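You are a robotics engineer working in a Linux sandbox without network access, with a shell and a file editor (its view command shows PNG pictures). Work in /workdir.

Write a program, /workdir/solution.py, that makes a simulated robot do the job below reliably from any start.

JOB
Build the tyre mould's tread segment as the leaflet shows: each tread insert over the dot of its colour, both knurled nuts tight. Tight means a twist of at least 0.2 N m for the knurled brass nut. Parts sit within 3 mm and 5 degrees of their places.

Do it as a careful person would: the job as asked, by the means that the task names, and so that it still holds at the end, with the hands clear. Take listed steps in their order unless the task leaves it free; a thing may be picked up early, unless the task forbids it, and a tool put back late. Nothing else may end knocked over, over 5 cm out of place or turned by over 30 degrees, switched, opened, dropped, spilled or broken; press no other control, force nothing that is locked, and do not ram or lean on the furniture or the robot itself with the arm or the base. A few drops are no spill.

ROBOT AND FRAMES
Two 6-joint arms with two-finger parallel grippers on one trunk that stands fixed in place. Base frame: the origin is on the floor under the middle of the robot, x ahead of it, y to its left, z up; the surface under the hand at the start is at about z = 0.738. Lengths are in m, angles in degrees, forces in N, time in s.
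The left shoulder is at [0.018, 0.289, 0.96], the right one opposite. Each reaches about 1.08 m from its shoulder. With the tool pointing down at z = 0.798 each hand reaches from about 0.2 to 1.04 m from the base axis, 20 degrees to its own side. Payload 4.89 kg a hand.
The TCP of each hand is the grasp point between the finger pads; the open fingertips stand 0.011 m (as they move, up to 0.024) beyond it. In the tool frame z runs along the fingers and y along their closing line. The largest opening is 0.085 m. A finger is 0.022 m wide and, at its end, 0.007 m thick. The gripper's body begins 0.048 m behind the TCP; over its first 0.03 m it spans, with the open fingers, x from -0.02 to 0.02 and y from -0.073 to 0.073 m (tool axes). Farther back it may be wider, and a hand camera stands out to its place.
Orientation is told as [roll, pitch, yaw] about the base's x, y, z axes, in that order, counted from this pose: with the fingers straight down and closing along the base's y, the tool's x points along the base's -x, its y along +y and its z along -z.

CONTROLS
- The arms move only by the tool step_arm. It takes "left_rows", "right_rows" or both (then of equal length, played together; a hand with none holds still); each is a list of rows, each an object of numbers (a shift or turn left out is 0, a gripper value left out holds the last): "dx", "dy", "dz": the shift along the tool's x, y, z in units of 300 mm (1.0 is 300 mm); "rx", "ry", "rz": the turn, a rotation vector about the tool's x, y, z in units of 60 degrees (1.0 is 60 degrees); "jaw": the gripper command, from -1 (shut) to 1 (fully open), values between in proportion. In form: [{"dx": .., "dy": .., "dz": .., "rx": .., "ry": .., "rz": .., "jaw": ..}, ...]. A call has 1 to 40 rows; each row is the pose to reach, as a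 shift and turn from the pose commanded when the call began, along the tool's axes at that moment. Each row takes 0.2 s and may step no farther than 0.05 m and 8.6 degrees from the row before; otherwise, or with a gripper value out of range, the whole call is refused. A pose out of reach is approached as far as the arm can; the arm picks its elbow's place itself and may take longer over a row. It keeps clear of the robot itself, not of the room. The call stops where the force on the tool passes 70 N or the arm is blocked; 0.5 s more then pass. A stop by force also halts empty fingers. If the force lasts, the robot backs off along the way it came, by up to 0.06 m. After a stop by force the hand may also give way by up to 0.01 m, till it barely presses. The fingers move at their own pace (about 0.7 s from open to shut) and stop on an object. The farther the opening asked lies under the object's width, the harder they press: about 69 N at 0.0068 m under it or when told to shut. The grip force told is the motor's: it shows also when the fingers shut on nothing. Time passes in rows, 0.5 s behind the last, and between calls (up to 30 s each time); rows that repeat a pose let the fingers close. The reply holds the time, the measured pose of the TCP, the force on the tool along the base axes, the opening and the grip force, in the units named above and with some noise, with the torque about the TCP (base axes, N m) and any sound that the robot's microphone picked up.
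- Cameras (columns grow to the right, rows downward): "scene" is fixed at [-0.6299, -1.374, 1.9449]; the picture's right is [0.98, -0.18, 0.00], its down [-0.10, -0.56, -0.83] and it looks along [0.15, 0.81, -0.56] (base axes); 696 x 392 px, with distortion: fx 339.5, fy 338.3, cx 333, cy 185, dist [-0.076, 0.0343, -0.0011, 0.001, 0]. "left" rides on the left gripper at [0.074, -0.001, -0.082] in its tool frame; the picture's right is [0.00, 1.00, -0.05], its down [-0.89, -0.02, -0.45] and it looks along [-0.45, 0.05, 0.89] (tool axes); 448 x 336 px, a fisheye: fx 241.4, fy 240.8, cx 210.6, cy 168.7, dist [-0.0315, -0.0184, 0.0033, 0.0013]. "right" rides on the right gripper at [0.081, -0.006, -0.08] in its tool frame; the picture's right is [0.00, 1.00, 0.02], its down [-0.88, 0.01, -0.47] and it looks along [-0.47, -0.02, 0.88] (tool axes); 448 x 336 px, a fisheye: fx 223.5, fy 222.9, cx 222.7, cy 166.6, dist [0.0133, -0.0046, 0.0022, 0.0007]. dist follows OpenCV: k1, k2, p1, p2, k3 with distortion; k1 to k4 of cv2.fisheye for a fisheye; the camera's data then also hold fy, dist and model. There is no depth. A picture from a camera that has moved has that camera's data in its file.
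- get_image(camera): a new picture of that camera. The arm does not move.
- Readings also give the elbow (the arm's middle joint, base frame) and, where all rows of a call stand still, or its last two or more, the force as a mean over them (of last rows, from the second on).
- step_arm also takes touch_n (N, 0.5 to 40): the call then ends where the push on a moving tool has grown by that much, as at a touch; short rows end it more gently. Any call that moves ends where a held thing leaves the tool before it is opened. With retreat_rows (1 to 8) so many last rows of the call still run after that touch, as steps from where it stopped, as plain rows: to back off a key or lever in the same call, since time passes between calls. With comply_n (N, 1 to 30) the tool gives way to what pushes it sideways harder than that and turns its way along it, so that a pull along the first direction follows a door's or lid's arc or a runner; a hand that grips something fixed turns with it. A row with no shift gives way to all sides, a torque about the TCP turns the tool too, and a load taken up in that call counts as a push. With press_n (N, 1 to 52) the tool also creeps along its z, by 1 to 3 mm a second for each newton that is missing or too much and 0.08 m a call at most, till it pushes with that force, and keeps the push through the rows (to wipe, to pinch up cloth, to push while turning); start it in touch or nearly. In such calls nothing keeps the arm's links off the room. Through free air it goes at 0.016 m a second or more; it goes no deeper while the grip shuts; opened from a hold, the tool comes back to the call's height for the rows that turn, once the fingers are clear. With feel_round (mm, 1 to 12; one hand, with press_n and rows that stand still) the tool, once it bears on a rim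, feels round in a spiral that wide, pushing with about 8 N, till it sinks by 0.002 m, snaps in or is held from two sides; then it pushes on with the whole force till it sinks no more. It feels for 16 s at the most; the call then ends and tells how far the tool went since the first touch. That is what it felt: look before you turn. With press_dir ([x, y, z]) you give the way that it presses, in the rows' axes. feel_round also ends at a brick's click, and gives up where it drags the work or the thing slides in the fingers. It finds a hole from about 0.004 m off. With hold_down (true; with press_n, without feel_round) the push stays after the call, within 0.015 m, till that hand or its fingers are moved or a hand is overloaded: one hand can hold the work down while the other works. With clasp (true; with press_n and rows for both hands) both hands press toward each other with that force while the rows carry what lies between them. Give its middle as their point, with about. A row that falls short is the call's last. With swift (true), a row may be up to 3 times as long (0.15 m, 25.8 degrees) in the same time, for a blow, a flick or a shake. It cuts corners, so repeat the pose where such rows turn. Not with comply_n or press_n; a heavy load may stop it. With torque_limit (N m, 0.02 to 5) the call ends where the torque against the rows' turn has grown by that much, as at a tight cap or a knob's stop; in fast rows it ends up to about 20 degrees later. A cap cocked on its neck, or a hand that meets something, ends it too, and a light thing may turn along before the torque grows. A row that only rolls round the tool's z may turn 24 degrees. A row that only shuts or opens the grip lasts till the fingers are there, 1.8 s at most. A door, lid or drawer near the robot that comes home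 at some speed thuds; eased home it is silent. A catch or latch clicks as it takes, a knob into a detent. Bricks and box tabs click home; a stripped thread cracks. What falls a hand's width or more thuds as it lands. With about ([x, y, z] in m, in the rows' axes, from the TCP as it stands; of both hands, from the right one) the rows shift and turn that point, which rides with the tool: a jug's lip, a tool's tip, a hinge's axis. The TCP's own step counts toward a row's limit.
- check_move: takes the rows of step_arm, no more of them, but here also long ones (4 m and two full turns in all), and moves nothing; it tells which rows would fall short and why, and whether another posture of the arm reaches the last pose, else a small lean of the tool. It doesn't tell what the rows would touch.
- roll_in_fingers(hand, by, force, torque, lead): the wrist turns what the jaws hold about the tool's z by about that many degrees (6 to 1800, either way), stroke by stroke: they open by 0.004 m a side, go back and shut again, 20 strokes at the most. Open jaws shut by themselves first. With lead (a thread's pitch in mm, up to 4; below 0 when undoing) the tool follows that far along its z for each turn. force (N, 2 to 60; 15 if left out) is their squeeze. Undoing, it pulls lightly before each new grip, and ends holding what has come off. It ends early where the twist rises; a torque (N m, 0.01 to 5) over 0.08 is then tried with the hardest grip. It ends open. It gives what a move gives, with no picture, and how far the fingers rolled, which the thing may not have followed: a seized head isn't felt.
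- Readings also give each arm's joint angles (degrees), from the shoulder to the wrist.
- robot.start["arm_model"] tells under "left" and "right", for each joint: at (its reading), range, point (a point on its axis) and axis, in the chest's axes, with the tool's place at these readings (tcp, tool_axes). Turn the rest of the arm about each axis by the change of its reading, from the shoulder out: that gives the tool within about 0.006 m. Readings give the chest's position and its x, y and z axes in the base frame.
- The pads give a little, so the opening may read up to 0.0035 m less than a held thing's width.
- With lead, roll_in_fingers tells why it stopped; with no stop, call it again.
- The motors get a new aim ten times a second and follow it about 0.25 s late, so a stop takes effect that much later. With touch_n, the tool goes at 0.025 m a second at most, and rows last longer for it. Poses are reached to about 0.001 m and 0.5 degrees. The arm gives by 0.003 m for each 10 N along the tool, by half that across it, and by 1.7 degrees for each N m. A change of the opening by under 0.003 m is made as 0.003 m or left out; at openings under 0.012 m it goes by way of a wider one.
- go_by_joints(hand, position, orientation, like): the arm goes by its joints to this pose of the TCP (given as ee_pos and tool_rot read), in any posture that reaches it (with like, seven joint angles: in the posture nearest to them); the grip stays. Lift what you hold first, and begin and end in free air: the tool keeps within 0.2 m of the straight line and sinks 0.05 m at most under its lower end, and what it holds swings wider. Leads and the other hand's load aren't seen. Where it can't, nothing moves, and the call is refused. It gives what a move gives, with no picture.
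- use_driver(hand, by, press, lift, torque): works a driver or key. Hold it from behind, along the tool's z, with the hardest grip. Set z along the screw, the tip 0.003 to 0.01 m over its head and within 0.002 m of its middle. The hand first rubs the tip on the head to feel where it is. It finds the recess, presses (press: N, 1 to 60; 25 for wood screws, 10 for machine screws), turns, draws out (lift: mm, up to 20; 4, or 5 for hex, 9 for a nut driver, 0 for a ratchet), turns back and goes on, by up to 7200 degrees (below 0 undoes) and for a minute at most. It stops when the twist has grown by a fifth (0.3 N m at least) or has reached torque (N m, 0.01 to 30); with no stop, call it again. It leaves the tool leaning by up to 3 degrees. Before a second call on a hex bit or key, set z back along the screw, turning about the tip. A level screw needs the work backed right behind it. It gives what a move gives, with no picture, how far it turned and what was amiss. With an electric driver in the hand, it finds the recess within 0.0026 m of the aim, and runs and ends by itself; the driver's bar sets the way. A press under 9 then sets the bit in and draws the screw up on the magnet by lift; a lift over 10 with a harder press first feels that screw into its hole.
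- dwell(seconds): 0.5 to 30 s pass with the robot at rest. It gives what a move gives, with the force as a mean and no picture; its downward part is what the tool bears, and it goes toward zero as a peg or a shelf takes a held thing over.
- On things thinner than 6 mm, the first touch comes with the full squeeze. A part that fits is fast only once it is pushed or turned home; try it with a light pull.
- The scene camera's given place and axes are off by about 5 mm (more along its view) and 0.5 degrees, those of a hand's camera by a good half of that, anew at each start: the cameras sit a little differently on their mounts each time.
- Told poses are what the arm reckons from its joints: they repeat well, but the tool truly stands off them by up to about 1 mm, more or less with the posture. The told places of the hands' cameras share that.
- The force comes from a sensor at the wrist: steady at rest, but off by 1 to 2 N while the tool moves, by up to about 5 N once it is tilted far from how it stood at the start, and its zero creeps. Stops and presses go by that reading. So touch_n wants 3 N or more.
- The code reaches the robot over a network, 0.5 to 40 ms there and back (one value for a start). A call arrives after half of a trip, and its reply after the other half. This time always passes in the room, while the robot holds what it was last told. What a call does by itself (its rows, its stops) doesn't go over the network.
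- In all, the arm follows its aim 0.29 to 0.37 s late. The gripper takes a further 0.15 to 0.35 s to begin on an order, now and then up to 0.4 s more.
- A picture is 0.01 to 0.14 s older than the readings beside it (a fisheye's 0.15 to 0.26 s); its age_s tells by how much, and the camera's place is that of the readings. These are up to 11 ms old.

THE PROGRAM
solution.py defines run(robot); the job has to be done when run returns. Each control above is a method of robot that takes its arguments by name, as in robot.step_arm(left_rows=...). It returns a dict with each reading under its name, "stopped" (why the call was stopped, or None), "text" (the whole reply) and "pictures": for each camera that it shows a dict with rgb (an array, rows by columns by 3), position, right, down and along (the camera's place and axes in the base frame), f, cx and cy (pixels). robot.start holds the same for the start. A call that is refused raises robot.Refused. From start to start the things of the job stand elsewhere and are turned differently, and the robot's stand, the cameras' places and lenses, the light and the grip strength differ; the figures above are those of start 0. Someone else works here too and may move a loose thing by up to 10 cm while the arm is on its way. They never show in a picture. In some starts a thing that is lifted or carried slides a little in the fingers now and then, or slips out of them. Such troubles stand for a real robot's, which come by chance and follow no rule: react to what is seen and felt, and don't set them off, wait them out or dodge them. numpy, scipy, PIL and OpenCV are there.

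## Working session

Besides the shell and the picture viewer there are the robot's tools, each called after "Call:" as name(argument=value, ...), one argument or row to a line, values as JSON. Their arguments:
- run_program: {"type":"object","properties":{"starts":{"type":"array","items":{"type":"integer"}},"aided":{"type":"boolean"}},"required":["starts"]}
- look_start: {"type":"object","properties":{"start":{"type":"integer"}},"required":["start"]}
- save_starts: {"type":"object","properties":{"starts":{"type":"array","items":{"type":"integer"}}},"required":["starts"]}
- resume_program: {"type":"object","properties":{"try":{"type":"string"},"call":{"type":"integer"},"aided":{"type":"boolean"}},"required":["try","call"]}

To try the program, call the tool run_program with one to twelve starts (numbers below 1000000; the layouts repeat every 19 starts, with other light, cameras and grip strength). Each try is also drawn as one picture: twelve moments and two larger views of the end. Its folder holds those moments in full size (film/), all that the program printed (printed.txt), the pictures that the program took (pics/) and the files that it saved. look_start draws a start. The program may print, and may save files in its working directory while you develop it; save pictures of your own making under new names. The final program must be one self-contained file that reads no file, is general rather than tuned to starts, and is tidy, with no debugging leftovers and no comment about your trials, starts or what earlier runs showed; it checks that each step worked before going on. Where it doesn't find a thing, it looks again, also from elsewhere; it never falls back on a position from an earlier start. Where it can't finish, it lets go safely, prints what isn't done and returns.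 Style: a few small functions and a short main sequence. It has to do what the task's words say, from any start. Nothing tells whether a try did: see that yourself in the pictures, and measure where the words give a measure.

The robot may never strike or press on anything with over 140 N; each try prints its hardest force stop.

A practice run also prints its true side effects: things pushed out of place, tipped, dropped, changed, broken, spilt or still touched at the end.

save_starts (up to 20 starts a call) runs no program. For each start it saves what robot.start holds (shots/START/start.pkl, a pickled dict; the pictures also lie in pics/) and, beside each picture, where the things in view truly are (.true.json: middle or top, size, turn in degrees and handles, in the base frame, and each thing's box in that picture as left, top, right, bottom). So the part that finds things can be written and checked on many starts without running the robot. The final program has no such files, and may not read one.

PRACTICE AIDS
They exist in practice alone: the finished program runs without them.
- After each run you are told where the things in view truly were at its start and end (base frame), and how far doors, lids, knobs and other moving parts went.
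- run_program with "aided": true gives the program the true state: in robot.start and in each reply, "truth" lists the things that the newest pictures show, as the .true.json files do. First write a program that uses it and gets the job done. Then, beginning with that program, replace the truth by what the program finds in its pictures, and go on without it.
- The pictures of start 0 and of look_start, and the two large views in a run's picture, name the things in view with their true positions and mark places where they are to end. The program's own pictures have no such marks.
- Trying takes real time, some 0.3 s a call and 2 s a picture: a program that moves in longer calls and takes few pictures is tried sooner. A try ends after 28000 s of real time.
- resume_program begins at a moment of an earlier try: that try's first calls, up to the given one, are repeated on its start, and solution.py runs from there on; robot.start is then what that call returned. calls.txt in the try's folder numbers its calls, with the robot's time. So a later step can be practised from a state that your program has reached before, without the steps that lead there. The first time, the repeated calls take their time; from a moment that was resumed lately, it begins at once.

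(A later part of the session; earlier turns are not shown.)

Call:
run_program(
  starts=[0,1,2,3,4,5,6,7,8,9],
  aided=true,
)

```text
start 0: the program ran to its end; ended at 301 s after 190 calls; force stops 0; side effects: none; picture: runs/005_start0/film.png
truly, at the start (base frame, m): red-dot tread insert middle [0.672, 0.267, 0.761], turned 155.0 degrees; brass stud pin middle [0.69, -0.245, 0.744], turned -114.0 degrees; yellow-dot tread insert middle [0.546, 0.23, 0.764], turned 171.0 degrees; brass stud pin middle [0.351, -0.342, 0.751], turned 167.0 degrees; green-dot tread insert middle [0.698, 0.067, 0.762], turned 85.0 degrees; blue-dot tread insert middle [0.604, 0.114, 0.764], turned 58.0 degrees; brass stud pin middle [0.346, -0.26, 0.751], turned -104.0 degrees; white-dot tread insert middle [0.624, 0.213, 0.768], turned 111.0 degrees; brass stud pin middle [0.349, -0.218, 0.751], turned 91.0 degrees; steel dowel middle [0.686, -0.177, 0.752], turned 43.0 degrees; steel dowel middle [0.561, -0.409, 0.763], turned -8.0 degrees; steel dowel middle [0.646, -0.202, 0.763], turned -145.0 degrees; steel dowel middle [0.578, -0.264, 0.763], turned 138.0 degrees; blue shoulder plate middle [0.464, 0.126, 0.771], turned 28.0 degrees; black end clamp middle [0.667, -0.44, 0.759], turned -101.0 degrees; blue shoulder plate middle [0.416, -0.083, 0.771], turned -68.0 degrees
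truly, at the end (base frame, m): red-dot tread insert middle [0.672, 0.267, 0.761], turned 155.0 degrees; yellow-dot tread insert middle [0.546, 0.23, 0.764], turned 171.0 degrees; brass stud pin middle [0.351, -0.342, 0.751], turned 167.0 degrees; green-dot tread insert middle [0.698, 0.067, 0.762], turned 85.0 degrees; blue-dot tread insert middle [0.604, 0.114, 0.764], turned 58.0 degrees; brass stud pin middle [0.346, -0.26, 0.751], turned -104.0 degrees; white-dot tread insert middle [0.624, 0.213, 0.768], turned 111.0 degrees; brass stud pin middle [0.349, -0.218, 0.751], turned 91.0 degrees; steel dowel middle [0.686, -0.177, 0.752], turned 43.0 degrees; steel dowel middle [0.646, -0.202, 0.763], turned -145.0 degrees; steel dowel middle [0.578, -0.264, 0.763], turned 138.0 degrees; blue shoulder plate middle [0.464, 0.126, 0.771], turned 28.0 degrees; black end clamp middle [0.667, -0.44, 0.759], turned -101.0 degrees; blue shoulder plate middle [0.416, -0.083, 0.771], turned -68.0 degrees; black end clamp middle [0.63, -0.325, 0.771], turned 133.0 degrees; knurled brass nut middle [0.41, -0.331, 0.757], turned -163.0 degrees

start 1: the program ran to its end; ended at 294 s after 178 calls; force stops 0; side effects: none; picture: runs/005_start1/film.png
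truly, at the start (base frame, m): red-dot tread insert middle [0.596, -0.33, 0.765], turned 87.0 degrees; brass stud pin middle [0.372, -0.145, 0.748], turned 161.0 degrees; yellow-dot tread insert middle [0.677, 0.217, 0.761], turned -163.0 degrees; brass stud pin middle [0.48, -0.252, 0.76], turned 148.0 degrees; green-dot tread insert middle [0.785, 0.247, 0.759], turned -95.0 degrees; blue-dot tread insert middle [0.654, 0.284, 0.762], turned -154.0 degrees; brass stud pin middle [0.668, -0.19, 0.76], turned -82.0 degrees; white-dot tread insert middle [0.596, 0.238, 0.765], turned -14.0 degrees; brass stud pin middle [0.345, -0.253, 0.748], turned -98.0 degrees; steel dowel middle [0.53, -0.02, 0.76], turned 98.0 degrees; steel dowel middle [0.729, -0.09, 0.739], turned 79.0 degrees; steel dowel middle [0.675, -0.25, 0.749], turned -85.0 degrees; steel dowel middle [0.686, -0.353, 0.749], turned -110.0 degrees; blue shoulder plate middle [0.513, 0.154, 0.771], turned 77.0 degrees; black end clamp middle [0.399, -0.034, 0.757], turned 162.0 degrees; blue shoulder plate middle [0.462, -0.119, 0.771], turned 68.0 degrees
truly, at the end (base frame, m): red-dot tread insert middle [0.596, -0.33, 0.765], turned 87.0 degrees; brass stud pin middle [0.372, -0.145, 0.748], turned 161.0 degrees; yellow-dot tread insert middle [0.677, 0.217, 0.761], turned -163.0 degrees; brass stud pin middle [0.48, -0.252, 0.76], turned 148.0 degrees; green-dot tread insert middle [0.785, 0.247, 0.759], turned -95.0 degrees; blue-dot tread insert middle [0.654, 0.284, 0.762], turned -154.0 degrees; brass stud pin middle [0.668, -0.19, 0.76], turned -82.0 degrees; white-dot tread insert middle [0.596, 0.238, 0.765], turned -14.0 degrees; brass stud pin middle [0.345, -0.253, 0.748], turned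 -98.0 degrees; steel dowel middle [0.53, -0.02, 0.76], turned 98.0 degrees; steel dowel middle [0.729, -0.09, 0.739], turned 79.0 degrees; steel dowel middle [0.675, -0.25, 0.749], turned -85.0 degrees; steel dowel middle [0.686, -0.353, 0.749], turned -110.0 degrees; blue shoulder plate middle [0.513, 0.154, 0.771], turned 77.0 degrees; black end clamp middle [0.399, -0.034, 0.757], turned 162.0 degrees; blue shoulder plate middle [0.462, -0.119, 0.771], turned 68.0 degrees

start 2: the program crashed; ended at 241 s after 153 calls; force stops 0; side effects: none; picture: runs/005_start2/film.png
truly, at the start (base frame, m): red-dot tread insert middle [0.626, 0.16, 0.763], turned 35.0 degrees; brass stud pin middle [0.43, -0.202, 0.758], turned -138.0 degrees; yellow-dot tread insert middle [0.409, 0.168, 0.759], turned 69.0 degrees; brass stud pin middle [0.67, -0.107, 0.758], turned -174.0 degrees; green-dot tread insert middle [0.458, 0.318, 0.752], turned -174.0 degrees; blue-dot tread insert middle [0.5, 0.239, 0.76], turned 41.0 degrees; brass stud pin middle [0.403, -0.37, 0.746], turned 166.0 degrees; white-dot tread insert middle [0.546, 0.159, 0.763], turned 126.0 degrees; brass stud pin middle [0.401, -0.16, 0.746], turned 173.0 degrees; steel dowel middle [0.41, -0.302, 0.747], turned 82.0 degrees; steel dowel middle [0.495, -0.249, 0.758], turned 57.0 degrees; steel dowel middle [0.434, -0.23, 0.758], turned 82.0 degrees; steel dowel middle [0.683, -0.069, 0.747], turned -134.0 degrees; blue shoulder plate middle [0.477, 0.041, 0.769], turned 94.0 degrees; black end clamp middle [0.475, -0.352, 0.766], turned 145.0 degrees; blue shoulder plate middle [0.464, -0.182, 0.769], turned 91.0 degrees
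truly, at the end (base frame, m): red-dot tread insert middle [0.626, 0.16, 0.763], turned 35.0 degrees; brass stud pin middle [0.43, -0.202, 0.758], turned -138.0 degrees; yellow-dot tread insert middle [0.409, 0.168, 0.759], turned 69.0 degrees; brass stud pin middle [0.67, -0.107, 0.758], turned -174.0 degrees; green-dot tread insert middle [0.458, 0.318, 0.752], turned -174.0 degrees; blue-dot tread insert middle [0.5, 0.239, 0.76], turned 41.0 degrees; white-dot tread insert middle [0.546, 0.159, 0.763], turned 126.0 degrees; brass stud pin middle [0.401, -0.16, 0.746], turned 173.0 degrees; steel dowel middle [0.41, -0.302, 0.747], turned 82.0 degrees; steel dowel middle [0.495, -0.249, 0.758], turned 57.0 degrees; steel dowel middle [0.434, -0.23, 0.758], turned 82.0 degrees; steel dowel middle [0.683, -0.069, 0.747], turned -134.0 degrees; blue shoulder plate middle [0.477, 0.041, 0.769], turned 94.0 degrees; black end clamp middle [0.475, -0.352, 0.766], turned 145.0 degrees; blue shoulder plate middle [0.464, -0.182, 0.769], turned 91.0 degrees; black end clamp middle [0.633, -0.32, 0.766], turned 95.0 degrees
Traceback (most recent call last):
  File "solution.py", line 274, in run
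    a.move(shift(z=.05)@a.pose,shift(z=.05)@Ts[0]);snap(a,Ts[0],'close');P[-1]['thing']=t
    ~~~~~~^^^^^^^^^^^^^^^^^^^^^^^^^^^^^^^^^^^^^^^^
  File "solution.py", line 153, in move
    raise Failed(f"the {self.hand} arm was stopped: {self.reply['stopped']}")
<run_path>.Failed: the right arm was stopped: stopped in row 12 (right hand): the arm was blocked; the commanded pose is now the measured one

start 3: the program ran to its end; ended at 326 s after 196 calls; force stops 0; side effects: none; picture: runs/005_start3/film.png
truly, at the start (base frame, m): red-dot tread insert middle [0.528, 0.383, 0.769], turned -170.0 degrees; brass stud pin middle [0.455, 0.019, 0.769], turned 38.0 degrees; yellow-dot tread insert middle [0.488, 0.301, 0.77], turned -128.0 degrees; brass stud pin middle [0.62, -0.304, 0.769], turned -104.0 degrees; green-dot tread insert middle [0.72, 0.314, 0.768], turned 147.0 degrees; blue-dot tread insert middle [0.657, 0.248, 0.771], turned 47.0 degrees; brass stud pin middle [0.43, -0.206, 0.769], turned 135.0 degrees; white-dot tread insert middle [0.629, 0.315, 0.774], turned -30.0 degrees; brass stud pin middle [0.375, -0.243, 0.758], turned 141.0 degrees; steel dowel middle [0.694, -0.072, 0.769], turned -49.0 degrees; steel dowel middle [0.392, -0.009, 0.758], turned 50.0 degrees; steel dowel middle [0.359, -0.289, 0.758], turned -47.0 degrees; steel dowel middle [0.498, -0.248, 0.769], turned -137.0 degrees; blue shoulder plate middle [0.503, 0.117, 0.78], turned -98.0 degrees; black end clamp middle [0.647, -0.214, 0.777], turned 94.0 degrees; blue shoulder plate middle [0.462, -0.09, 0.78], turned 82.0 degrees
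truly, at the end (base frame, m): red-dot tread insert middle [0.528, 0.383, 0.769], turned -170.0 degrees; brass stud pin middle [0.455, 0.019, 0.769], turned 38.0 degrees; yellow-dot tread insert middle [0.488, 0.301, 0.77], turned -128.0 degrees; brass stud pin middle [0.62, -0.304, 0.769], turned -104.0 degrees; green-dot tread insert middle [0.72, 0.314, 0.768], turned 147.0 degrees; blue-dot tread insert middle [0.657, 0.248, 0.771], turned 47.0 degrees; brass stud pin middle [0.43, -0.206, 0.769], turned 135.0 degrees; white-dot tread insert middle [0.629, 0.315, 0.774], turned -30.0 degrees; brass stud pin middle [0.375, -0.243, 0.758], turned 141.0 degrees; steel dowel middle [0.694, -0.072, 0.769], turned -49.0 degrees; steel dowel middle [0.392, -0.009, 0.758], turned 50.0 degrees; steel dowel middle [0.359, -0.289, 0.758], turned -47.0 degrees; steel dowel middle [0.498, -0.248, 0.769], turned -137.0 degrees; blue shoulder plate middle [0.503, 0.117, 0.78], turned -98.0 degrees; black end clamp middle [0.647, -0.214, 0.777], turned 94.0 degrees; blue shoulder plate middle [0.462, -0.09, 0.78], turned 82.0 degrees

start 4: the program ran to its end; ended at 298 s after 184 calls; force stops 0; side effects: none; picture: runs/005_start4/film.png
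truly, at the start (base frame, m): red-dot tread insert middle [0.649, -0.245, 0.77], turned 163.0 degrees; brass stud pin middle [0.604, -0.266, 0.765], turned 20.0 degrees; yellow-dot tread insert middle [0.468, 0.232, 0.766], turned 137.0 degrees; brass stud pin middle [0.406, -0.279, 0.765], turned -175.0 degrees; green-dot tread insert middle [0.486, 0.301, 0.76], turned -41.0 degrees; blue-dot tread insert middle [0.498, 0.129, 0.766], turned 93.0 degrees; brass stud pin middle [0.377, -0.333, 0.753], turned -159.0 degrees; white-dot tread insert middle [0.666, 0.144, 0.77], turned -90.0 degrees; brass stud pin middle [0.356, -0.359, 0.753], turned 141.0 degrees; steel dowel middle [0.485, -0.268, 0.765], turned 17.0 degrees; steel dowel middle [0.629, -0.132, 0.765], turned -5.0 degrees; steel dowel middle [0.653, -0.377, 0.765], turned 35.0 degrees; steel dowel middle [0.669, -0.206, 0.753], turned -46.0 degrees; blue shoulder plate middle [0.431, 0.054, 0.776], turned 83.0 degrees; black end clamp middle [0.53, 0.195, 0.773], turned -59.0 degrees; blue shoulder plate middle [0.428, -0.16, 0.776], turned 77.0 degrees
truly, at the end (base frame, m): red-dot tread insert middle [0.649, -0.245, 0.77], turned 163.0 degrees; brass stud pin middle [0.604, -0.266, 0.765], turned 20.0 degrees; yellow-dot tread insert middle [0.468, 0.232, 0.766], turned 137.0 degrees; brass stud pin middle [0.406, -0.279, 0.765], turned -175.0 degrees; green-dot tread insert middle [0.486, 0.301, 0.76], turned -41.0 degrees; blue-dot tread insert middle [0.498, 0.129, 0.766], turned 93.0 degrees; brass stud pin middle [0.377, -0.333, 0.753], turned -159.0 degrees; white-dot tread insert middle [0.666, 0.144, 0.77], turned -90.0 degrees; brass stud pin middle [0.356, -0.359, 0.753],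 turned 141.0 degrees; steel dowel middle [0.485, -0.268, 0.765], turned 17.0 degrees; steel dowel middle [0.629, -0.132, 0.765], turned -5.0 degrees; steel dowel middle [0.653, -0.377, 0.765], turned 35.0 degrees; steel dowel middle [0.669, -0.206, 0.753], turned -46.0 degrees; blue shoulder plate middle [0.431, 0.054, 0.776], turned 83.0 degrees; black end clamp middle [0.53, 0.195, 0.773], turned -59.0 degrees; blue shoulder plate middle [0.428, -0.16, 0.776], turned 77.0 degrees

start 5: the program ran to its end; ended at 284 s after 178 calls; force stops 0; side effects: none; picture: runs/005_start5/film.png
truly, at the start (base frame, m): red-dot tread insert middle [0.512, 0.362, 0.774], turned 170.0 degrees; brass stud pin middle [0.646, 0.076, 0.758], turned 76.0 degrees; yellow-dot tread insert middle [0.432, 0.365, 0.77], turned -90.0 degrees; brass stud pin middle [0.384, -0.194, 0.758], turned -125.0 degrees; green-dot tread insert middle [0.574, 0.483, 0.766], turned 20.0 degrees; blue-dot tread insert middle [0.423, 0.429, 0.771], turned -50.0 degrees; brass stud pin middle [0.678, -0.06, 0.758], turned -5.0 degrees; white-dot tread insert middle [0.337, 0.407, 0.774], turned -60.0 degrees; brass stud pin middle [0.625, 0.041, 0.769], turned -77.0 degrees; steel dowel middle [0.321, 0.104, 0.758], turned -114.0 degrees; steel dowel middle [0.442, 0.095, 0.769], turned 39.0 degrees; steel dowel middle [0.505, -0.161, 0.769], turned 70.0 degrees; steel dowel middle [0.394, -0.093, 0.758], turned -141.0 degrees; blue shoulder plate middle [0.341, 0.237, 0.778], turned -46.0 degrees; black end clamp middle [0.629, -0.025, 0.777], turned 163.0 degrees; blue shoulder plate middle [0.419, 0.055, 0.78], turned 105.0 degrees
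truly, at the end (base frame, m): red-dot tread insert middle [0.512, 0.362, 0.774], turned 170.0 degrees; brass stud pin middle [0.646, 0.076, 0.758], turned 76.0 degrees; yellow-dot tread insert middle [0.432, 0.365, 0.77], turned -90.0 degrees; brass stud pin middle [0.384, -0.194, 0.758], turned -125.0 degrees; green-dot tread insert middle [0.574, 0.483, 0.766], turned 20.0 degrees; blue-dot tread insert middle [0.423, 0.429, 0.771], turned -50.0 degrees; brass stud pin middle [0.678, -0.06, 0.758], turned -5.0 degrees; white-dot tread insert middle [0.337, 0.407, 0.774], turned -60.0 degrees; brass stud pin middle [0.625, 0.041, 0.769], turned -77.0 degrees; steel dowel middle [0.321, 0.104, 0.758], turned -114.0 degrees; steel dowel middle [0.442, 0.095, 0.769], turned 39.0 degrees; steel dowel middle [0.505, -0.161, 0.769], turned 70.0 degrees; steel dowel middle [0.394, -0.093, 0.758], turned -141.0 degrees; blue shoulder plate middle [0.341, 0.237, 0.778], turned -46.0 degrees; black end clamp middle [0.629, -0.025, 0.777], turned 163.0 degrees; blue shoulder plate middle [0.419, 0.055, 0.78], turned 105.0 degrees

start 6: the program crashed; ended at 256 s after 154 calls; force stops 0; side effects: segment leaflet is still touched; picture: runs/005_start6/film.png
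truly, at the start (base frame, m): red-dot tread insert middle [0.645, 0.233, 0.769], turned -170.0 degrees; brass stud pin middle [0.389, -0.078, 0.752], turned -143.0 degrees; yellow-dot tread insert middle [0.421, 0.323, 0.765], turned 168.0 degrees; brass stud pin middle [0.613, -0.271, 0.763], turned -158.0 degrees; green-dot tread insert middle [0.61, 0.37, 0.763], turned 157.0 degrees; blue-dot tread insert middle [0.512, 0.333, 0.765], turned 11.0 degrees; brass stud pin middle [0.692, -0.144, 0.752], turned -167.0 degrees; white-dot tread insert middle [0.503, 0.227, 0.769], turned -90.0 degrees; brass stud pin middle [0.417, -0.189, 0.752], turned 96.0 degrees; steel dowel middle [0.632, -0.223, 0.764], turned -5.0 degrees; steel dowel middle [0.393, -0.24, 0.752], turned 168.0 degrees; steel dowel middle [0.722, -0.293, 0.752], turned 180.0 degrees; steel dowel middle [0.415, -0.255, 0.743], turned -85.0 degrees; blue shoulder plate middle [0.413, 0.162, 0.775], turned -84.0 degrees; black end clamp middle [0.676, -0.077, 0.772], turned 102.0 degrees; blue shoulder plate middle [0.445, -0.088, 0.775], turned 86.0 degrees
truly, at the end (base frame, m): red-dot tread insert middle [0.645, 0.233, 0.769], turned -170.0 degrees; brass stud pin middle [0.389, -0.078, 0.752], turned -143.0 degrees; yellow-dot tread insert middle [0.421, 0.323, 0.765], turned 168.0 degrees; brass stud pin middle [0.613, -0.271, 0.763], turned -158.0 degrees; green-dot tread insert middle [0.61, 0.37, 0.763], turned 157.0 degrees; blue-dot tread insert middle [0.512, 0.333, 0.765], turned 11.0 degrees; brass stud pin middle [0.692, -0.144, 0.752], turned -167.0 degrees; white-dot tread insert middle [0.503, 0.227, 0.769], turned -90.0 degrees; brass stud pin middle [0.417, -0.189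, 0.752], turned 96.0 degrees; steel dowel middle [0.632, -0.223, 0.764], turned -5.0 degrees; steel dowel middle [0.393, -0.24, 0.752], turned 168.0 degrees; steel dowel middle [0.415, -0.255, 0.743], turned -85.0 degrees; blue shoulder plate middle [0.413, 0.162, 0.775], turned -84.0 degrees; black end clamp middle [0.676, -0.077, 0.772], turned 102.0 degrees; blue shoulder plate middle [0.445, -0.088, 0.775], turned 86.0 degrees; black end clamp middle [0.636, -0.155, 0.772], turned 112.0 degrees
Traceback (most recent call last):
  File "solution.py", line 274, in run
    a.move(shift(z=.05)@a.pose,shift(z=.05)@Ts[0]);snap(a,Ts[0],'close');P[-1]['thing']=t
    ~~~~~~^^^^^^^^^^^^^^^^^^^^^^^^^^^^^^^^^^^^^^^^
  File "solution.py", line 153, in move
    raise Failed(f"the {self.hand} arm was stopped: {self.reply['stopped']}")
<run_path>.Failed: the left arm was stopped: stopped in row 13 (left hand): the arm was blocked (hand on something outside); the commanded pose is now the measured one

start 7: the program ran to its end; ended at 289 s after 178 calls; force stops 0; side effects: none; picture: runs/005_start7/film.png
truly, at the start (base frame, m): red-dot tread insert middle [0.597, 0.23, 0.76], turned -88.0 degrees; brass stud pin middle [0.438, -0.315, 0.755], turned 105.0 degrees; yellow-dot tread insert middle [0.414, 0.215, 0.756], turned 175.0 degrees; brass stud pin middle [0.624, -0.135, 0.744], turned -119.0 degrees; green-dot tread insert middle [0.594, 0.358, 0.743], turned 179.0 degrees; blue-dot tread insert middle [0.48, 0.294, 0.757], turned -95.0 degrees; brass stud pin middle [0.576, -0.337, 0.755], turned -138.0 degrees; white-dot tread insert middle [0.417, 0.287, 0.76], turned -162.0 degrees; brass stud pin middle [0.378, -0.248, 0.755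], turned -47.0 degrees; steel dowel middle [0.345, -0.051, 0.744], turned -62.0 degrees; steel dowel middle [0.592, -0.111, 0.755], turned -62.0 degrees; steel dowel middle [0.6, -0.048, 0.755], turned -61.0 degrees; steel dowel middle [0.637, -0.166, 0.744], turned -143.0 degrees; blue shoulder plate middle [0.36, 0.096, 0.764], turned -49.0 degrees; black end clamp middle [0.583, -0.259, 0.763], turned -168.0 degrees; blue shoulder plate middle [0.409, -0.096, 0.766], turned -92.0 degrees
truly, at the end (base frame, m): red-dot tread insert middle [0.597, 0.23, 0.76], turned -88.0 degrees; brass stud pin middle [0.438, -0.315, 0.755], turned 105.0 degrees; yellow-dot tread insert middle [0.414, 0.215, 0.756], turned 175.0 degrees; brass stud pin middle [0.624, -0.135, 0.744], turned -119.0 degrees; green-dot tread insert middle [0.594, 0.358, 0.743], turned 179.0 degrees; blue-dot tread insert middle [0.48, 0.294, 0.757], turned -95.0 degrees; brass stud pin middle [0.576, -0.337, 0.755], turned -138.0 degrees; white-dot tread insert middle [0.417, 0.287, 0.76], turned -162.0 degrees; brass stud pin middle [0.378, -0.248, 0.755], turned -47.0 degrees; steel dowel middle [0.345, -0.051, 0.744], turned -62.0 degrees; steel dowel middle [0.592, -0.111, 0.755], turned -62.0 degrees; steel dowel middle [0.6, -0.048, 0.755], turned -61.0 degrees; steel dowel middle [0.637, -0.166, 0.744], turned -143.0 degrees; blue shoulder plate middle [0.36, 0.096, 0.764], turned -49.0 degrees; black end clamp middle [0.583, -0.259, 0.763], turned -168.0 degrees; blue shoulder plate middle [0.409, -0.096, 0.766], turned -92.0 degrees

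start 8: the program ran to its end; ended at 322 s after 194 calls; force stops 0; side effects: none; picture: runs/005_start8/film.png
truly, at the start (base frame, m): red-dot tread insert middle [0.762, 0.182, 0.777], turned -51.0 degrees; brass stud pin middle [0.497, -0.049, 0.759], turned 155.0 degrees; yellow-dot tread insert middle [0.552, 0.289, 0.773], turned -2.0 degrees; brass stud pin middle [0.703, -0.206, 0.771], turned 107.0 degrees; green-dot tread insert middle [0.7, 0.315, 0.771], turned -77.0 degrees; blue-dot tread insert middle [0.677, 0.168, 0.773], turned -82.0 degrees; brass stud pin middle [0.478, -0.224, 0.759], turned -113.0 degrees; white-dot tread insert middle [0.651, 0.25, 0.777], turned -69.0 degrees; brass stud pin middle [0.529, -0.247, 0.771], turned 179.0 degrees; steel dowel middle [0.536, -0.278, 0.772], turned -167.0 degrees; steel dowel middle [0.493, -0.267, 0.76], turned 176.0 degrees; steel dowel middle [0.782, -0.175, 0.772], turned 89.0 degrees; steel dowel middle [0.725, -0.353, 0.772], turned 5.0 degrees; blue shoulder plate middle [0.534, 0.09, 0.783], turned -153.0 degrees; black end clamp middle [0.785, -0.314, 0.78], turned -159.0 degrees; blue shoulder plate middle [0.568, -0.164, 0.783], turned 94.0 degrees
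truly, at the end (base frame, m): red-dot tread insert middle [0.762, 0.182, 0.777], turned -51.0 degrees; brass stud pin middle [0.497, -0.049, 0.759], turned 155.0 degrees; yellow-dot tread insert middle [0.552, 0.289, 0.773], turned -2.0 degrees; brass stud pin middle [0.703, -0.206, 0.771], turned 107.0 degrees; green-dot tread insert middle [0.7, 0.315, 0.771], turned -77.0 degrees; blue-dot tread insert middle [0.677, 0.168, 0.773], turned -82.0 degrees; brass stud pin middle [0.478, -0.224, 0.759], turned -113.0 degrees; white-dot tread insert middle [0.651, 0.25, 0.777], turned -69.0 degrees; brass stud pin middle [0.529, -0.247, 0.771], turned 179.0 degrees; steel dowel middle [0.536, -0.278, 0.772], turned -167.0 degrees; steel dowel middle [0.493, -0.267, 0.76], turned 176.0 degrees; steel dowel middle [0.782, -0.175, 0.772], turned 89.0 degrees; blue shoulder plate middle [0.534, 0.09, 0.783], turned -153.0 degrees; black end clamp middle [0.785, -0.314, 0.78], turned -159.0 degrees; blue shoulder plate middle [0.568, -0.164, 0.783], turned 94.0 degrees; black end clamp middle [0.496, -0.117, 0.776], turned 153.0 degrees

start 9: the program ran to its end; ended at 290 s after 184 calls; force stops 0; side effects: none; picture: runs/005_start9/film.png
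truly, at the start (base frame, m): red-dot tread insert middle [0.632, 0.116, 0.774], turned 39.0 degrees; brass stud pin middle [0.638, -0.214, 0.768], turned -11.0 degrees; yellow-dot tread insert middle [0.488, 0.165, 0.77], turned 117.0 degrees; brass stud pin middle [0.418, -0.148, 0.768], turned -153.0 degrees; green-dot tread insert middle [0.512, 0.253, 0.763], turned -88.0 degrees; blue-dot tread insert middle [0.555, 0.19, 0.77], turned 87.0 degrees; brass stud pin middle [0.486, -0.351, 0.768], turned 0.0 degrees; white-dot tread insert middle [0.514, 0.1, 0.774], turned -176.0 degrees; brass stud pin middle [0.672, -0.382, 0.757], turned -45.0 degrees; steel dowel middle [0.409, -0.438, 0.769], turned -98.0 degrees; steel dowel middle [0.371, -0.396, 0.757], turned 112.0 degrees; steel dowel middle [0.385, -0.181, 0.748], turned -95.0 degrees; steel dowel middle [0.403, -0.397, 0.769], turned 110.0 degrees; blue shoulder plate middle [0.469, 0.0, 0.78], turned 95.0 degrees; black end clamp middle [0.594, -0.425, 0.777], turned -12.0 degrees; blue shoulder plate middle [0.457, -0.215, 0.78], turned 100.0 degrees
truly, at the end (base frame, m): red-dot tread insert middle [0.632, 0.116, 0.774], turned 39.0 degrees; brass stud pin middle [0.638, -0.214, 0.768], turned -11.0 degrees; yellow-dot tread insert middle [0.488, 0.165, 0.77], turned 117.0 degrees; brass stud pin middle [0.418, -0.148, 0.768], turned -153.0 degrees; green-dot tread insert middle [0.512, 0.253, 0.763], turned -88.0 degrees; blue-dot tread insert middle [0.555, 0.19, 0.77], turned 87.0 degrees; brass stud pin middle [0.486, -0.351, 0.768], turned 0.0 degrees; white-dot tread insert middle [0.514, 0.1, 0.774], turned -176.0 degrees; steel dowel middle [0.409, -0.438, 0.769], turned -98.0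 degrees; steel dowel middle [0.371, -0.396, 0.757], turned 112.0 degrees; steel dowel middle [0.385, -0.181, 0.748], turned -95.0 degrees; steel dowel middle [0.403, -0.397, 0.769], turned 110.0 degrees; blue shoulder plate middle [0.469, 0.0, 0.78], turned 95.0 degrees; black end clamp middle [0.594, -0.425, 0.777], turned -12.0 degrees; blue shoulder plate middle [0.457, -0.215, 0.78], turned 100.0 degrees; black end clamp middle [0.666, -0.162, 0.777], turned 62.0 degrees
```

Call:
run_program(
  starts=[10,11,12,13,14,15,16,17,18],
  aided=true,
)

```text
start 10: the program ran to its end; ended at 296 s after 184 calls; force stops 0; side effects: none; picture: runs/006_start10/film.png
truly, at the start (base frame, m): red-dot tread insert middle [0.537, 0.291, 0.765], turned -15.0 degrees; brass stud pin middle [0.519, -0.3, 0.76], turned 66.0 degrees; yellow-dot tread insert middle [0.417, 0.259, 0.761], turned -68.0 degrees; brass stud pin middle [0.708, -0.042, 0.76], turned 75.0 degrees; green-dot tread insert middle [0.617, 0.296, 0.759], turned 111.0 degrees; blue-dot tread insert middle [0.561, 0.199, 0.761], turned -95.0 degrees; brass stud pin middle [0.443, -0.118, 0.748], turned 126.0 degrees; white-dot tread insert middle [0.636, 0.223, 0.765], turned -69.0 degrees; brass stud pin middle [0.446, -0.268, 0.748], turned -46.0 degrees; steel dowel middle [0.473, -0.267, 0.749], turned -13.0 degrees; steel dowel middle [0.42, -0.238, 0.749], turned 120.0 degrees; steel dowel middle [0.705, -0.177, 0.76], turned -135.0 degrees; steel dowel middle [0.735, -0.188, 0.749], turned -155.0 degrees; blue shoulder plate middle [0.455, 0.116, 0.77], turned 93.0 degrees; black end clamp middle [0.442, -0.182, 0.761], turned 36.0 degrees; blue shoulder plate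 middle [0.501, -0.127, 0.77], turned 113.0 degrees
truly, at the end (base frame, m): red-dot tread insert middle [0.537, 0.291, 0.765], turned -15.0 degrees; brass stud pin middle [0.519, -0.3, 0.76], turned 66.0 degrees; yellow-dot tread insert middle [0.417, 0.259, 0.761], turned -68.0 degrees; brass stud pin middle [0.708, -0.042, 0.76], turned 75.0 degrees; green-dot tread insert middle [0.617, 0.296, 0.759], turned 111.0 degrees; blue-dot tread insert middle [0.561, 0.199, 0.761], turned -95.0 degrees; brass stud pin middle [0.443, -0.118, 0.748], turned 126.0 degrees; white-dot tread insert middle [0.636, 0.223, 0.765], turned -69.0 degrees; brass stud pin middle [0.446, -0.268, 0.748], turned -46.0 degrees; steel dowel middle [0.473, -0.267, 0.749], turned -13.0 degrees; steel dowel middle [0.42, -0.238, 0.749], turned 120.0 degrees; steel dowel middle [0.705, -0.177, 0.76], turned -135.0 degrees; blue shoulder plate middle [0.455, 0.116, 0.77], turned 93.0 degrees; black end clamp middle [0.442, -0.182, 0.761], turned 36.0 degrees; blue shoulder plate middle [0.501, -0.127, 0.77], turned 113.0 degrees; black end clamp middle [0.79, -0.263, 0.757], turned 77.0 degrees

start 11: the program ran to its end; ended at 291 s after 178 calls; force stops 0; side effects: none; picture: runs/006_start11/film.png
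truly, at the start (base frame, m): red-dot tread insert middle [0.407, 0.104, 0.773], turned -167.0 degrees; brass stud pin middle [0.656, 0.104, 0.768], turned 127.0 degrees; yellow-dot tread insert middle [0.502, 0.354, 0.77], turned -79.0 degrees; brass stud pin middle [0.676, -0.167, 0.768], turned 128.0 degrees; green-dot tread insert middle [0.548, 0.468, 0.768], turned 11.0 degrees; blue-dot tread insert middle [0.45, 0.423, 0.77], turned 172.0 degrees; brass stud pin middle [0.639, -0.129, 0.768], turned 95.0 degrees; white-dot tread insert middle [0.384, 0.416, 0.773], turned 32.0 degrees; brass stud pin middle [0.659, 0.005, 0.768], turned 150.0 degrees; steel dowel middle [0.684, 0.023, 0.769], turned 96.0 degrees; steel dowel middle [0.418, -0.018, 0.757], turned 45.0 degrees; steel dowel middle [0.71, 0.024, 0.757], turned -86.0 degrees; steel dowel middle [0.427, -0.194, 0.757], turned -162.0 degrees; blue shoulder plate middle [0.397, 0.257, 0.779], turned -83.0 degrees; black end clamp middle [0.657, -0.046, 0.777], turned -146.0 degrees; blue shoulder plate middle [0.476, -0.013, 0.779], turned 85.0 degrees
truly, at the end (base frame, m): red-dot tread insert middle [0.407, 0.104, 0.773], turned -167.0 degrees; brass stud pin middle [0.656, 0.104, 0.768], turned 127.0 degrees; yellow-dot tread insert middle [0.502, 0.354, 0.77], turned -79.0 degrees; brass stud pin middle [0.676, -0.167, 0.768], turned 128.0 degrees; green-dot tread insert middle [0.548, 0.468, 0.768], turned 11.0 degrees; blue-dot tread insert middle [0.45, 0.423, 0.77], turned 172.0 degrees; brass stud pin middle [0.639, -0.129, 0.768], turned 95.0 degrees; white-dot tread insert middle [0.384, 0.416, 0.773], turned 32.0 degrees; steel dowel middle [0.418, -0.018, 0.757], turned 45.0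 degrees; steel dowel middle [0.427, -0.194, 0.757], turned -162.0 degrees; blue shoulder plate middle [0.397, 0.257, 0.779], turned -83.0 degrees; black end clamp middle [0.657, -0.046, 0.777], turned -146.0 degrees; blue shoulder plate middle [0.476, -0.013, 0.779], turned 85.0 degrees; black end clamp middle [0.756, -0.151, 0.771], turned 60.0 degrees; knurled brass nut middle [0.433, -0.132, 0.751], turned -127.0 degrees; knurled brass nut middle [0.418, -0.073, 0.751], turned 15.0 degrees

start 12: the program ran to its end; ended at 293 s after 178 calls; force stops 0; side effects: none; picture: runs/006_start12/film.png
truly, at the start (base frame, m): red-dot tread insert middle [0.763, 0.328, 0.758], turned 113.0 degrees; brass stud pin middle [0.387, -0.099, 0.747], turned -103.0 degrees; yellow-dot tread insert middle [0.528, 0.268, 0.759], turned -177.0 degrees; brass stud pin middle [0.708, -0.342, 0.747], turned -66.0 degrees; green-dot tread insert middle [0.715, 0.241, 0.758], turned 3.0 degrees; blue-dot tread insert middle [0.636, 0.291, 0.76], turned 51.0 degrees; brass stud pin middle [0.398, -0.034, 0.747], turned -15.0 degrees; white-dot tread insert middle [0.595, 0.195, 0.763], turned 64.0 degrees; brass stud pin middle [0.593, -0.312, 0.758], turned -99.0 degrees; steel dowel middle [0.672, -0.117, 0.759], turned 39.0 degrees; steel dowel middle [0.688, -0.074, 0.759], turned -154.0 degrees; steel dowel middle [0.461, -0.235, 0.759], turned 73.0 degrees; steel dowel middle [0.447, -0.091, 0.759], turned 1.0 degrees; blue shoulder plate middle [0.508, 0.1, 0.769], turned 79.0 degrees; black end clamp middle [0.672, -0.202, 0.766], turned -27.0 degrees; blue shoulder plate middle [0.469, -0.117, 0.769], turned 71.0 degrees
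truly, at the end (base frame, m): red-dot tread insert middle [0.763, 0.328, 0.758], turned 113.0 degrees; brass stud pin middle [0.387, -0.099, 0.747], turned -103.0 degrees; yellow-dot tread insert middle [0.528, 0.268, 0.759], turned -177.0 degrees; green-dot tread insert middle [0.715, 0.241, 0.758], turned 3.0 degrees; blue-dot tread insert middle [0.636, 0.291, 0.76], turned 51.0 degrees; brass stud pin middle [0.398, -0.034, 0.747], turned -15.0 degrees; white-dot tread insert middle [0.595, 0.195, 0.763], turned 64.0 degrees; steel dowel middle [0.672, -0.117, 0.759], turned 39.0 degrees; steel dowel middle [0.688, -0.074, 0.759], turned -154.0 degrees; steel dowel middle [0.461, -0.235, 0.759], turned 73.0 degrees; steel dowel middle [0.447, -0.091, 0.759], turned 1.0 degrees; blue shoulder plate middle [0.508, 0.1, 0.769], turned 79.0 degrees; black end clamp middle [0.672, -0.202, 0.766], turned -27.0 degrees; blue shoulder plate middle [0.469, -0.117, 0.769], turned 71.0 degrees; knurled brass nut middle [0.417, -0.304, 0.752], turned 139.0 degrees; knurled brass nut middle [0.448, -0.012, 0.744], turned 76.0 degrees

start 13: the program ran to its end; ended at 313 s after 190 calls; force stops 0; side effects: none; picture: runs/006_start13/film.png
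truly, at the start (base frame, m): red-dot tread insert middle [0.617, 0.315, 0.763], turned 154.0 degrees; brass stud pin middle [0.406, -0.106, 0.746], turned -140.0 degrees; yellow-dot tread insert middle [0.393, 0.326, 0.759], turned 136.0 degrees; brass stud pin middle [0.654, 0.1, 0.758], turned 129.0 degrees; green-dot tread insert middle [0.469, 0.488, 0.746], turned 104.0 degrees; blue-dot tread insert middle [0.473, 0.393, 0.76], turned 174.0 degrees; brass stud pin middle [0.574, -0.216, 0.758], turned 124.0 degrees; white-dot tread insert middle [0.495, 0.29, 0.763], turned 117.0 degrees; brass stud pin middle [0.457, -0.12, 0.746], turned -166.0 degrees; steel dowel middle [0.649, -0.144, 0.759], turned -65.0 degrees; steel dowel middle [0.45, -0.187, 0.747], turned 80.0 degrees; steel dowel middle [0.432, -0.062, 0.738], turned -76.0 degrees; steel dowel middle [0.522, -0.153, 0.759], turned 92.0 degrees; blue shoulder plate middle [0.382, 0.156, 0.768], turned -17.0 degrees; black end clamp middle [0.711, -0.09, 0.767], turned 157.0 degrees; blue shoulder plate middle [0.47, 0.005, 0.769], turned 92.0 degrees
truly, at the end (base frame, m): red-dot tread insert middle [0.617, 0.315, 0.763], turned 154.0 degrees; brass stud pin middle [0.406, -0.106, 0.746], turned -140.0 degrees; yellow-dot tread insert middle [0.393, 0.326, 0.759], turned 136.0 degrees; brass stud pin middle [0.654, 0.1, 0.758], turned 129.0 degrees; green-dot tread insert middle [0.469, 0.488, 0.746], turned 104.0 degrees; blue-dot tread insert middle [0.473, 0.393, 0.76], turned 174.0 degrees; brass stud pin middle [0.574, -0.216, 0.758], turned 124.0 degrees; white-dot tread insert middle [0.495, 0.29, 0.763], turned 117.0 degrees; brass stud pin middle [0.457, -0.12, 0.746], turned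 -166.0 degrees; steel dowel middle [0.649, -0.144, 0.759], turned -65.0 degrees; steel dowel middle [0.45, -0.187, 0.747], turned 80.0 degrees; steel dowel middle [0.432, -0.062, 0.738], turned -76.0 degrees; steel dowel middle [0.522, -0.153, 0.759], turned 92.0 degrees; blue shoulder plate middle [0.382, 0.156, 0.768], turned -17.0 degrees; black end clamp middle [0.711, -0.09, 0.767], turned 157.0 degrees; blue shoulder plate middle [0.47, 0.005, 0.769], turned 92.0 degrees

start 14: the program ran to its end; ended at 290 s after 184 calls; force stops 0; side effects: none; picture: runs/006_start14/film.png
truly, at the start (base frame, m): red-dot tread insert middle [0.607, 0.296, 0.769], turned -113.0 degrees; brass stud pin middle [0.637, -0.139, 0.764], turned -34.0 degrees; yellow-dot tread insert middle [0.41, 0.34, 0.765], turned -113.0 degrees; brass stud pin middle [0.445, -0.223, 0.764], turned 42.0 degrees; green-dot tread insert middle [0.382, 0.418, 0.759], turned -32.0 degrees; blue-dot tread insert middle [0.49, 0.276, 0.765], turned -80.0 degrees; brass stud pin middle [0.48, -0.172, 0.764], turned 142.0 degrees; white-dot tread insert middle [0.497, 0.351, 0.769], turned -79.0 degrees; brass stud pin middle [0.385, -0.098, 0.752], turned 174.0 degrees; steel dowel middle [0.505, -0.163, 0.764], turned 0.0 degrees; steel dowel middle [0.523, -0.19, 0.764], turned -114.0 degrees; steel dowel middle [0.615, -0.114, 0.764], turned -146.0 degrees; steel dowel middle [0.417, -0.095, 0.753], turned -31.0 degrees; blue shoulder plate middle [0.388, 0.186, 0.774], turned -160.0 degrees; black end clamp middle [0.367, 0.014, 0.761], turned 150.0 degrees; blue shoulder plate middle [0.465, -0.036, 0.775], turned 120.0 degrees
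truly, at the end (base frame, m): red-dot tread insert middle [0.607, 0.296, 0.769], turned -113.0 degrees; brass stud pin middle [0.637, -0.139, 0.764], turned -34.0 degrees; yellow-dot tread insert middle [0.41, 0.34, 0.765], turned -113.0 degrees; brass stud pin middle [0.445, -0.223, 0.764], turned 42.0 degrees; green-dot tread insert middle [0.382, 0.418, 0.759], turned -32.0 degrees; blue-dot tread insert middle [0.49, 0.276, 0.765], turned -80.0 degrees; brass stud pin middle [0.48, -0.172, 0.764], turned 142.0 degrees; white-dot tread insert middle [0.497, 0.351, 0.769], turned -79.0 degrees; brass stud pin middle [0.385, -0.098, 0.752], turned 174.0 degrees; steel dowel middle [0.505, -0.163, 0.764], turned 0.0 degrees; steel dowel middle [0.523, -0.19, 0.764], turned -114.0 degrees; steel dowel middle [0.615, -0.114, 0.764], turned -146.0 degrees; steel dowel middle [0.417, -0.095, 0.753], turned -31.0 degrees; blue shoulder plate middle [0.388, 0.186, 0.774], turned -160.0 degrees; black end clamp middle [0.367, 0.014, 0.761], turned 150.0 degrees; blue shoulder plate middle [0.465, -0.036, 0.775], turned 120.0 degrees

start 15: the program crashed; ended at 235 s after 147 calls; force stops 0; side effects: segment leaflet is still touched; picture: runs/006_start15/film.png
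truly, at the start (base frame, m): red-dot tread insert middle [0.558, 0.231, 0.775], turned 92.0 degrees; brass stud pin middle [0.351, -0.2, 0.77], turned 64.0 degrees; yellow-dot tread insert middle [0.36, 0.284, 0.772], turned 1.0 degrees; brass stud pin middle [0.619, -0.26, 0.759], turned 71.0 degrees; green-dot tread insert middle [0.531, 0.381, 0.765], turned -77.0 degrees; blue-dot tread insert middle [0.449, 0.251, 0.772], turned -14.0 degrees; brass stud pin middle [0.51, -0.258, 0.77], turned 6.0 degrees; white-dot tread insert middle [0.441, 0.314, 0.775], turned 99.0 degrees; brass stud pin middle [0.585, -0.056, 0.759], turned 163.0 degrees; steel dowel middle [0.287, -0.013, 0.76], turned -134.0 degrees; steel dowel middle [0.484, -0.276, 0.771], turned 154.0 degrees; steel dowel middle [0.265, -0.123, 0.76], turned -49.0 degrees; steel dowel middle [0.54, -0.155, 0.771], turned 32.0 degrees; blue shoulder plate middle [0.342, 0.157, 0.781], turned -145.0 degrees; black end clamp middle [0.528, -0.194, 0.779], turned 58.0 degrees; blue shoulder plate middle [0.358, -0.095, 0.781], turned -110.0 degrees
truly, at the end (base frame, m): red-dot tread insert middle [0.558, 0.231, 0.775], turned 92.0 degrees; yellow-dot tread insert middle [0.36, 0.284, 0.772], turned 1.0 degrees; brass stud pin middle [0.619, -0.26, 0.759], turned 71.0 degrees; green-dot tread insert middle [0.531, 0.381, 0.765], turned -77.0 degrees; blue-dot tread insert middle [0.449, 0.251, 0.772], turned -14.0 degrees; brass stud pin middle [0.51, -0.258, 0.77], turned 6.0 degrees; white-dot tread insert middle [0.441, 0.314, 0.775], turned 99.0 degrees; brass stud pin middle [0.585, -0.056, 0.759], turned 163.0 degrees; steel dowel middle [0.287, -0.013, 0.76], turned -134.0 degrees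; steel dowel middle [0.484, -0.276, 0.771], turned 154.0 degrees; steel dowel middle [0.54, -0.155, 0.771], turned 32.0 degrees; blue shoulder plate middle [0.342, 0.157, 0.781], turned -145.0 degrees; black end clamp middle [0.528, -0.194, 0.779], turned 58.0 degrees; blue shoulder plate middle [0.358, -0.095, 0.781], turned -110.0 degrees; mould leaflet middle [0.729, -0.011, 0.879], turned -91.0 degrees; mould carrier middle [0.473, 0.022, 0.793], turned -93.0 degrees
Traceback (most recent call last):
  File "solution.py", line 274, in run
    a.move(shift(z=.05)@a.pose,shift(z=.05)@Ts[0]);snap(a,Ts[0],'close');P[-1]['thing']=t
    ~~~~~~^^^^^^^^^^^^^^^^^^^^^^^^^^^^^^^^^^^^^^^^
  File "solution.py", line 153, in move
    raise Failed(f"the {self.hand} arm was stopped: {self.reply['stopped']}")
<run_path>.Failed: the right arm was stopped: stopped in row 15 (right hand): the arm was blocked; the commanded pose is now the measured one

start 16: the program ran to its end; ended at 305 s after 184 calls; force stops 0; side effects: none; picture: runs/006_start16/film.png
truly, at the start (base frame, m): red-dot tread insert middle [0.383, 0.297, 0.763], turned 139.0 degrees; brass stud pin middle [0.402, -0.172, 0.747], turned 67.0 degrees; yellow-dot tread insert middle [0.408, 0.425, 0.76], turned 106.0 degrees; brass stud pin middle [0.391, 0.082, 0.747], turned -4.0 degrees; green-dot tread insert middle [0.564, 0.329, 0.758], turned 150.0 degrees; blue-dot tread insert middle [0.468, 0.328, 0.76], turned 132.0 degrees; brass stud pin middle [0.377, -0.128, 0.747], turned 153.0 degrees; white-dot tread insert middle [0.57, 0.42, 0.763], turned -75.0 degrees; brass stud pin middle [0.615, -0.056, 0.758], turned -8.0 degrees; steel dowel middle [0.643, 0.053,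 0.759], turned 118.0 degrees; steel dowel middle [0.672, -0.156, 0.759], turned 174.0 degrees; steel dowel middle [0.634, 0.118, 0.759], turned 71.0 degrees; blue shoulder plate middle [0.384, 0.235, 0.769], turned -159.0 degrees; black end clamp middle [0.668, -0.047, 0.767], turned -18.0 degrees; blue shoulder plate middle [0.397, -0.032, 0.758], turned 101.0 degrees; black end clamp middle [0.745, -0.169, 0.755], turned 16.0 degrees
truly, at the end (base frame, m): red-dot tread insert middle [0.383, 0.297, 0.763], turned 139.0 degrees; brass stud pin middle [0.402, -0.172, 0.747], turned 67.0 degrees; yellow-dot tread insert middle [0.408, 0.425, 0.76], turned 106.0 degrees; green-dot tread insert middle [0.564, 0.329, 0.758], turned 150.0 degrees; blue-dot tread insert middle [0.468, 0.328, 0.76], turned 132.0 degrees; brass stud pin middle [0.377, -0.128, 0.747], turned 153.0 degrees; white-dot tread insert middle [0.57, 0.42, 0.763], turned -75.0 degrees; brass stud pin middle [0.615, -0.056, 0.758], turned -8.0 degrees; steel dowel middle [0.643, 0.053, 0.759], turned 118.0 degrees; steel dowel middle [0.672, -0.156, 0.759], turned 174.0 degrees; steel dowel middle [0.695, -0.106, 0.747], turned 118.0 degrees; steel dowel middle [0.634, 0.118, 0.759], turned 71.0 degrees; blue shoulder plate middle [0.384, 0.235, 0.769], turned -159.0 degrees; black end clamp middle [0.668, -0.047, 0.767], turned -18.0 degrees; blue shoulder plate middle [0.397, -0.032, 0.758], turned 101.0 degrees; black end clamp middle [0.745, -0.169, 0.755], turned 16.0 degrees

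start 17: the program ran to its end; ended at 312 s after 186 calls; force stops 0; side effects: none; picture: runs/006_start17/film.png
truly, at the start (base frame, m): red-dot tread insert middle [0.856, 0.172, 0.766], turned 9.0 degrees; yellow-dot tread insert middle [0.647, 0.231, 0.768], turned 116.0 degrees; brass stud pin middle [0.745, -0.243, 0.766], turned -136.0 degrees; green-dot tread insert middle [0.78, 0.246, 0.766], turned 41.0 degrees; blue-dot tread insert middle [0.583, 0.277, 0.768], turned -91.0 degrees; brass stud pin middle [0.708, -0.264, 0.766], turned 99.0 degrees; white-dot tread insert middle [0.676, 0.295, 0.771], turned -116.0 degrees; brass stud pin middle [0.656, -0.223, 0.748], turned -63.0 degrees; steel dowel middle [0.908, -0.074, 0.747], turned 104.0 degrees; steel dowel middle [0.62, -0.229, 0.756], turned 27.0 degrees; steel dowel middle [0.86, -0.052, 0.767], turned 102.0 degrees; steel dowel middle [0.683, -0.188, 0.767], turned -178.0 degrees; blue shoulder plate middle [0.608, 0.059, 0.777], turned -84.0 degrees; black end clamp middle [0.997, -0.22, 0.763], turned 179.0 degrees; blue shoulder plate middle [0.652, -0.108, 0.777], turned -15.0 degrees; black end clamp middle [0.888, -0.191, 0.775], turned -93.0 degrees
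truly, at the end (base frame, m): red-dot tread insert middle [0.856, 0.172, 0.766], turned 9.0 degrees; yellow-dot tread insert middle [0.647, 0.231, 0.768], turned 116.0 degrees; green-dot tread insert middle [0.78, 0.246, 0.766], turned 41.0 degrees; blue-dot tread insert middle [0.583, 0.277, 0.768], turned -91.0 degrees; white-dot tread insert middle [0.676, 0.295, 0.771], turned -116.0 degrees; brass stud pin middle [0.656, -0.223, 0.748], turned -63.0 degrees; steel dowel middle [0.62, -0.229, 0.756], turned 27.0 degrees; steel dowel middle [0.683, -0.188, 0.767], turned -178.0 degrees; blue shoulder plate middle [0.608, 0.059, 0.777], turned -84.0 degrees; black end clamp middle [0.997, -0.22, 0.763], turned 179.0 degrees; blue shoulder plate middle [0.652, -0.108, 0.777], turned -15.0 degrees; black end clamp middle [0.888, -0.191, 0.775], turned -93.0 degrees; knurled brass nut middle [0.651, -0.29, 0.75], turned -158.0 degrees; knurled brass nut middle [0.692, -0.318, 0.761], turned -153.0 degrees

start 18: the program crashed; ended at 231 s after 148 calls; force stops 1, the hardest at 105 N; side effects: none; picture: runs/006_start18/film.png
truly, at the start (base frame, m): red-dot tread insert middle [0.365, 0.417, 0.767], turned -7.0 degrees; brass stud pin middle [0.373, -0.28, 0.767], turned -173.0 degrees; yellow-dot tread insert middle [0.457, 0.227, 0.769], turned -1.0 degrees; brass stud pin middle [0.639, 0.01, 0.756], turned -5.0 degrees; green-dot tread insert middle [0.58, 0.291, 0.767], turned 3.0 degrees; blue-dot tread insert middle [0.381, 0.313, 0.769], turned 93.0 degrees; brass stud pin middle [0.417, -0.248, 0.767], turned -24.0 degrees; white-dot tread insert middle [0.476, 0.319, 0.772], turned 121.0 degrees; brass stud pin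 middle [0.629, -0.06, 0.756], turned -47.0 degrees; steel dowel middle [0.596, -0.269, 0.768], turned -38.0 degrees; steel dowel middle [0.425, -0.179, 0.768], turned -161.0 degrees; steel dowel middle [0.645, -0.133, 0.757], turned -84.0 degrees; steel dowel middle [0.609, -0.097, 0.768], turned -161.0 degrees; blue shoulder plate middle [0.407, 0.147, 0.778], turned 81.0 degrees; black end clamp middle [0.567, -0.173, 0.776], turned 96.0 degrees; blue shoulder plate middle [0.371, -0.045, 0.778], turned -31.0 degrees
truly, at the end (base frame, m): red-dot tread insert middle [0.365, 0.417, 0.767], turned -7.0 degrees; brass stud pin middle [0.373, -0.28, 0.767], turned -173.0 degrees; yellow-dot tread insert middle [0.457, 0.227, 0.769], turned -1.0 degrees; brass stud pin middle [0.639, 0.01, 0.756], turned -5.0 degrees; green-dot tread insert middle [0.58, 0.291, 0.767], turned 3.0 degrees; blue-dot tread insert middle [0.381, 0.313, 0.769], turned 93.0 degrees; brass stud pin middle [0.417, -0.248, 0.767], turned -24.0 degrees; white-dot tread insert middle [0.476, 0.319, 0.772], turned 121.0 degrees; brass stud pin middle [0.629, -0.06, 0.756], turned -47.0 degrees; steel dowel middle [0.596, -0.269, 0.768], turned -38.0 degrees; steel dowel middle [0.425, -0.179, 0.768], turned -161.0 degrees; steel dowel middle [0.645, -0.133, 0.757], turned -84.0 degrees; steel dowel middle [0.609, -0.097, 0.768], turned -161.0 degrees; blue shoulder plate middle [0.407, 0.147, 0.778], turned 81.0 degrees; black end clamp middle [0.567, -0.173, 0.776], turned 96.0 degrees; blue shoulder plate middle [0.371, -0.045, 0.778], turned -31.0 degrees
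Traceback (most recent call last):
  File "solution.py", line 274, in run
    a.move(shift(z=.05)@a.pose,shift(z=.05)@Ts[0]);snap(a,Ts[0],'close');P[-1]['thing']=t
    ~~~~~~^^^^^^^^^^^^^^^^^^^^^^^^^^^^^^^^^^^^^^^^
  File "solution.py", line 153, in move
    raise Failed(f"the {self.hand} arm was stopped: {self.reply['stopped']}")
<run_path>.Failed: the left arm was stopped: stopped in row 12 (left hand): the force on the tool passed its limit at 105 N (the readings are from after the stop); the commanded pose is now the measured one
```

```bash
ls /workdir/runs
```

```text
002_start0
004_start0
004_start1
004_start17
005_start0
005_start1
005_start2
005_start3
005_start4
005_start5
005_start6
005_start7
005_start8
005_start9
006_start10
006_start11
006_start12
006_start13
006_start14
006_start15
006_start16
006_start17
006_start18
```

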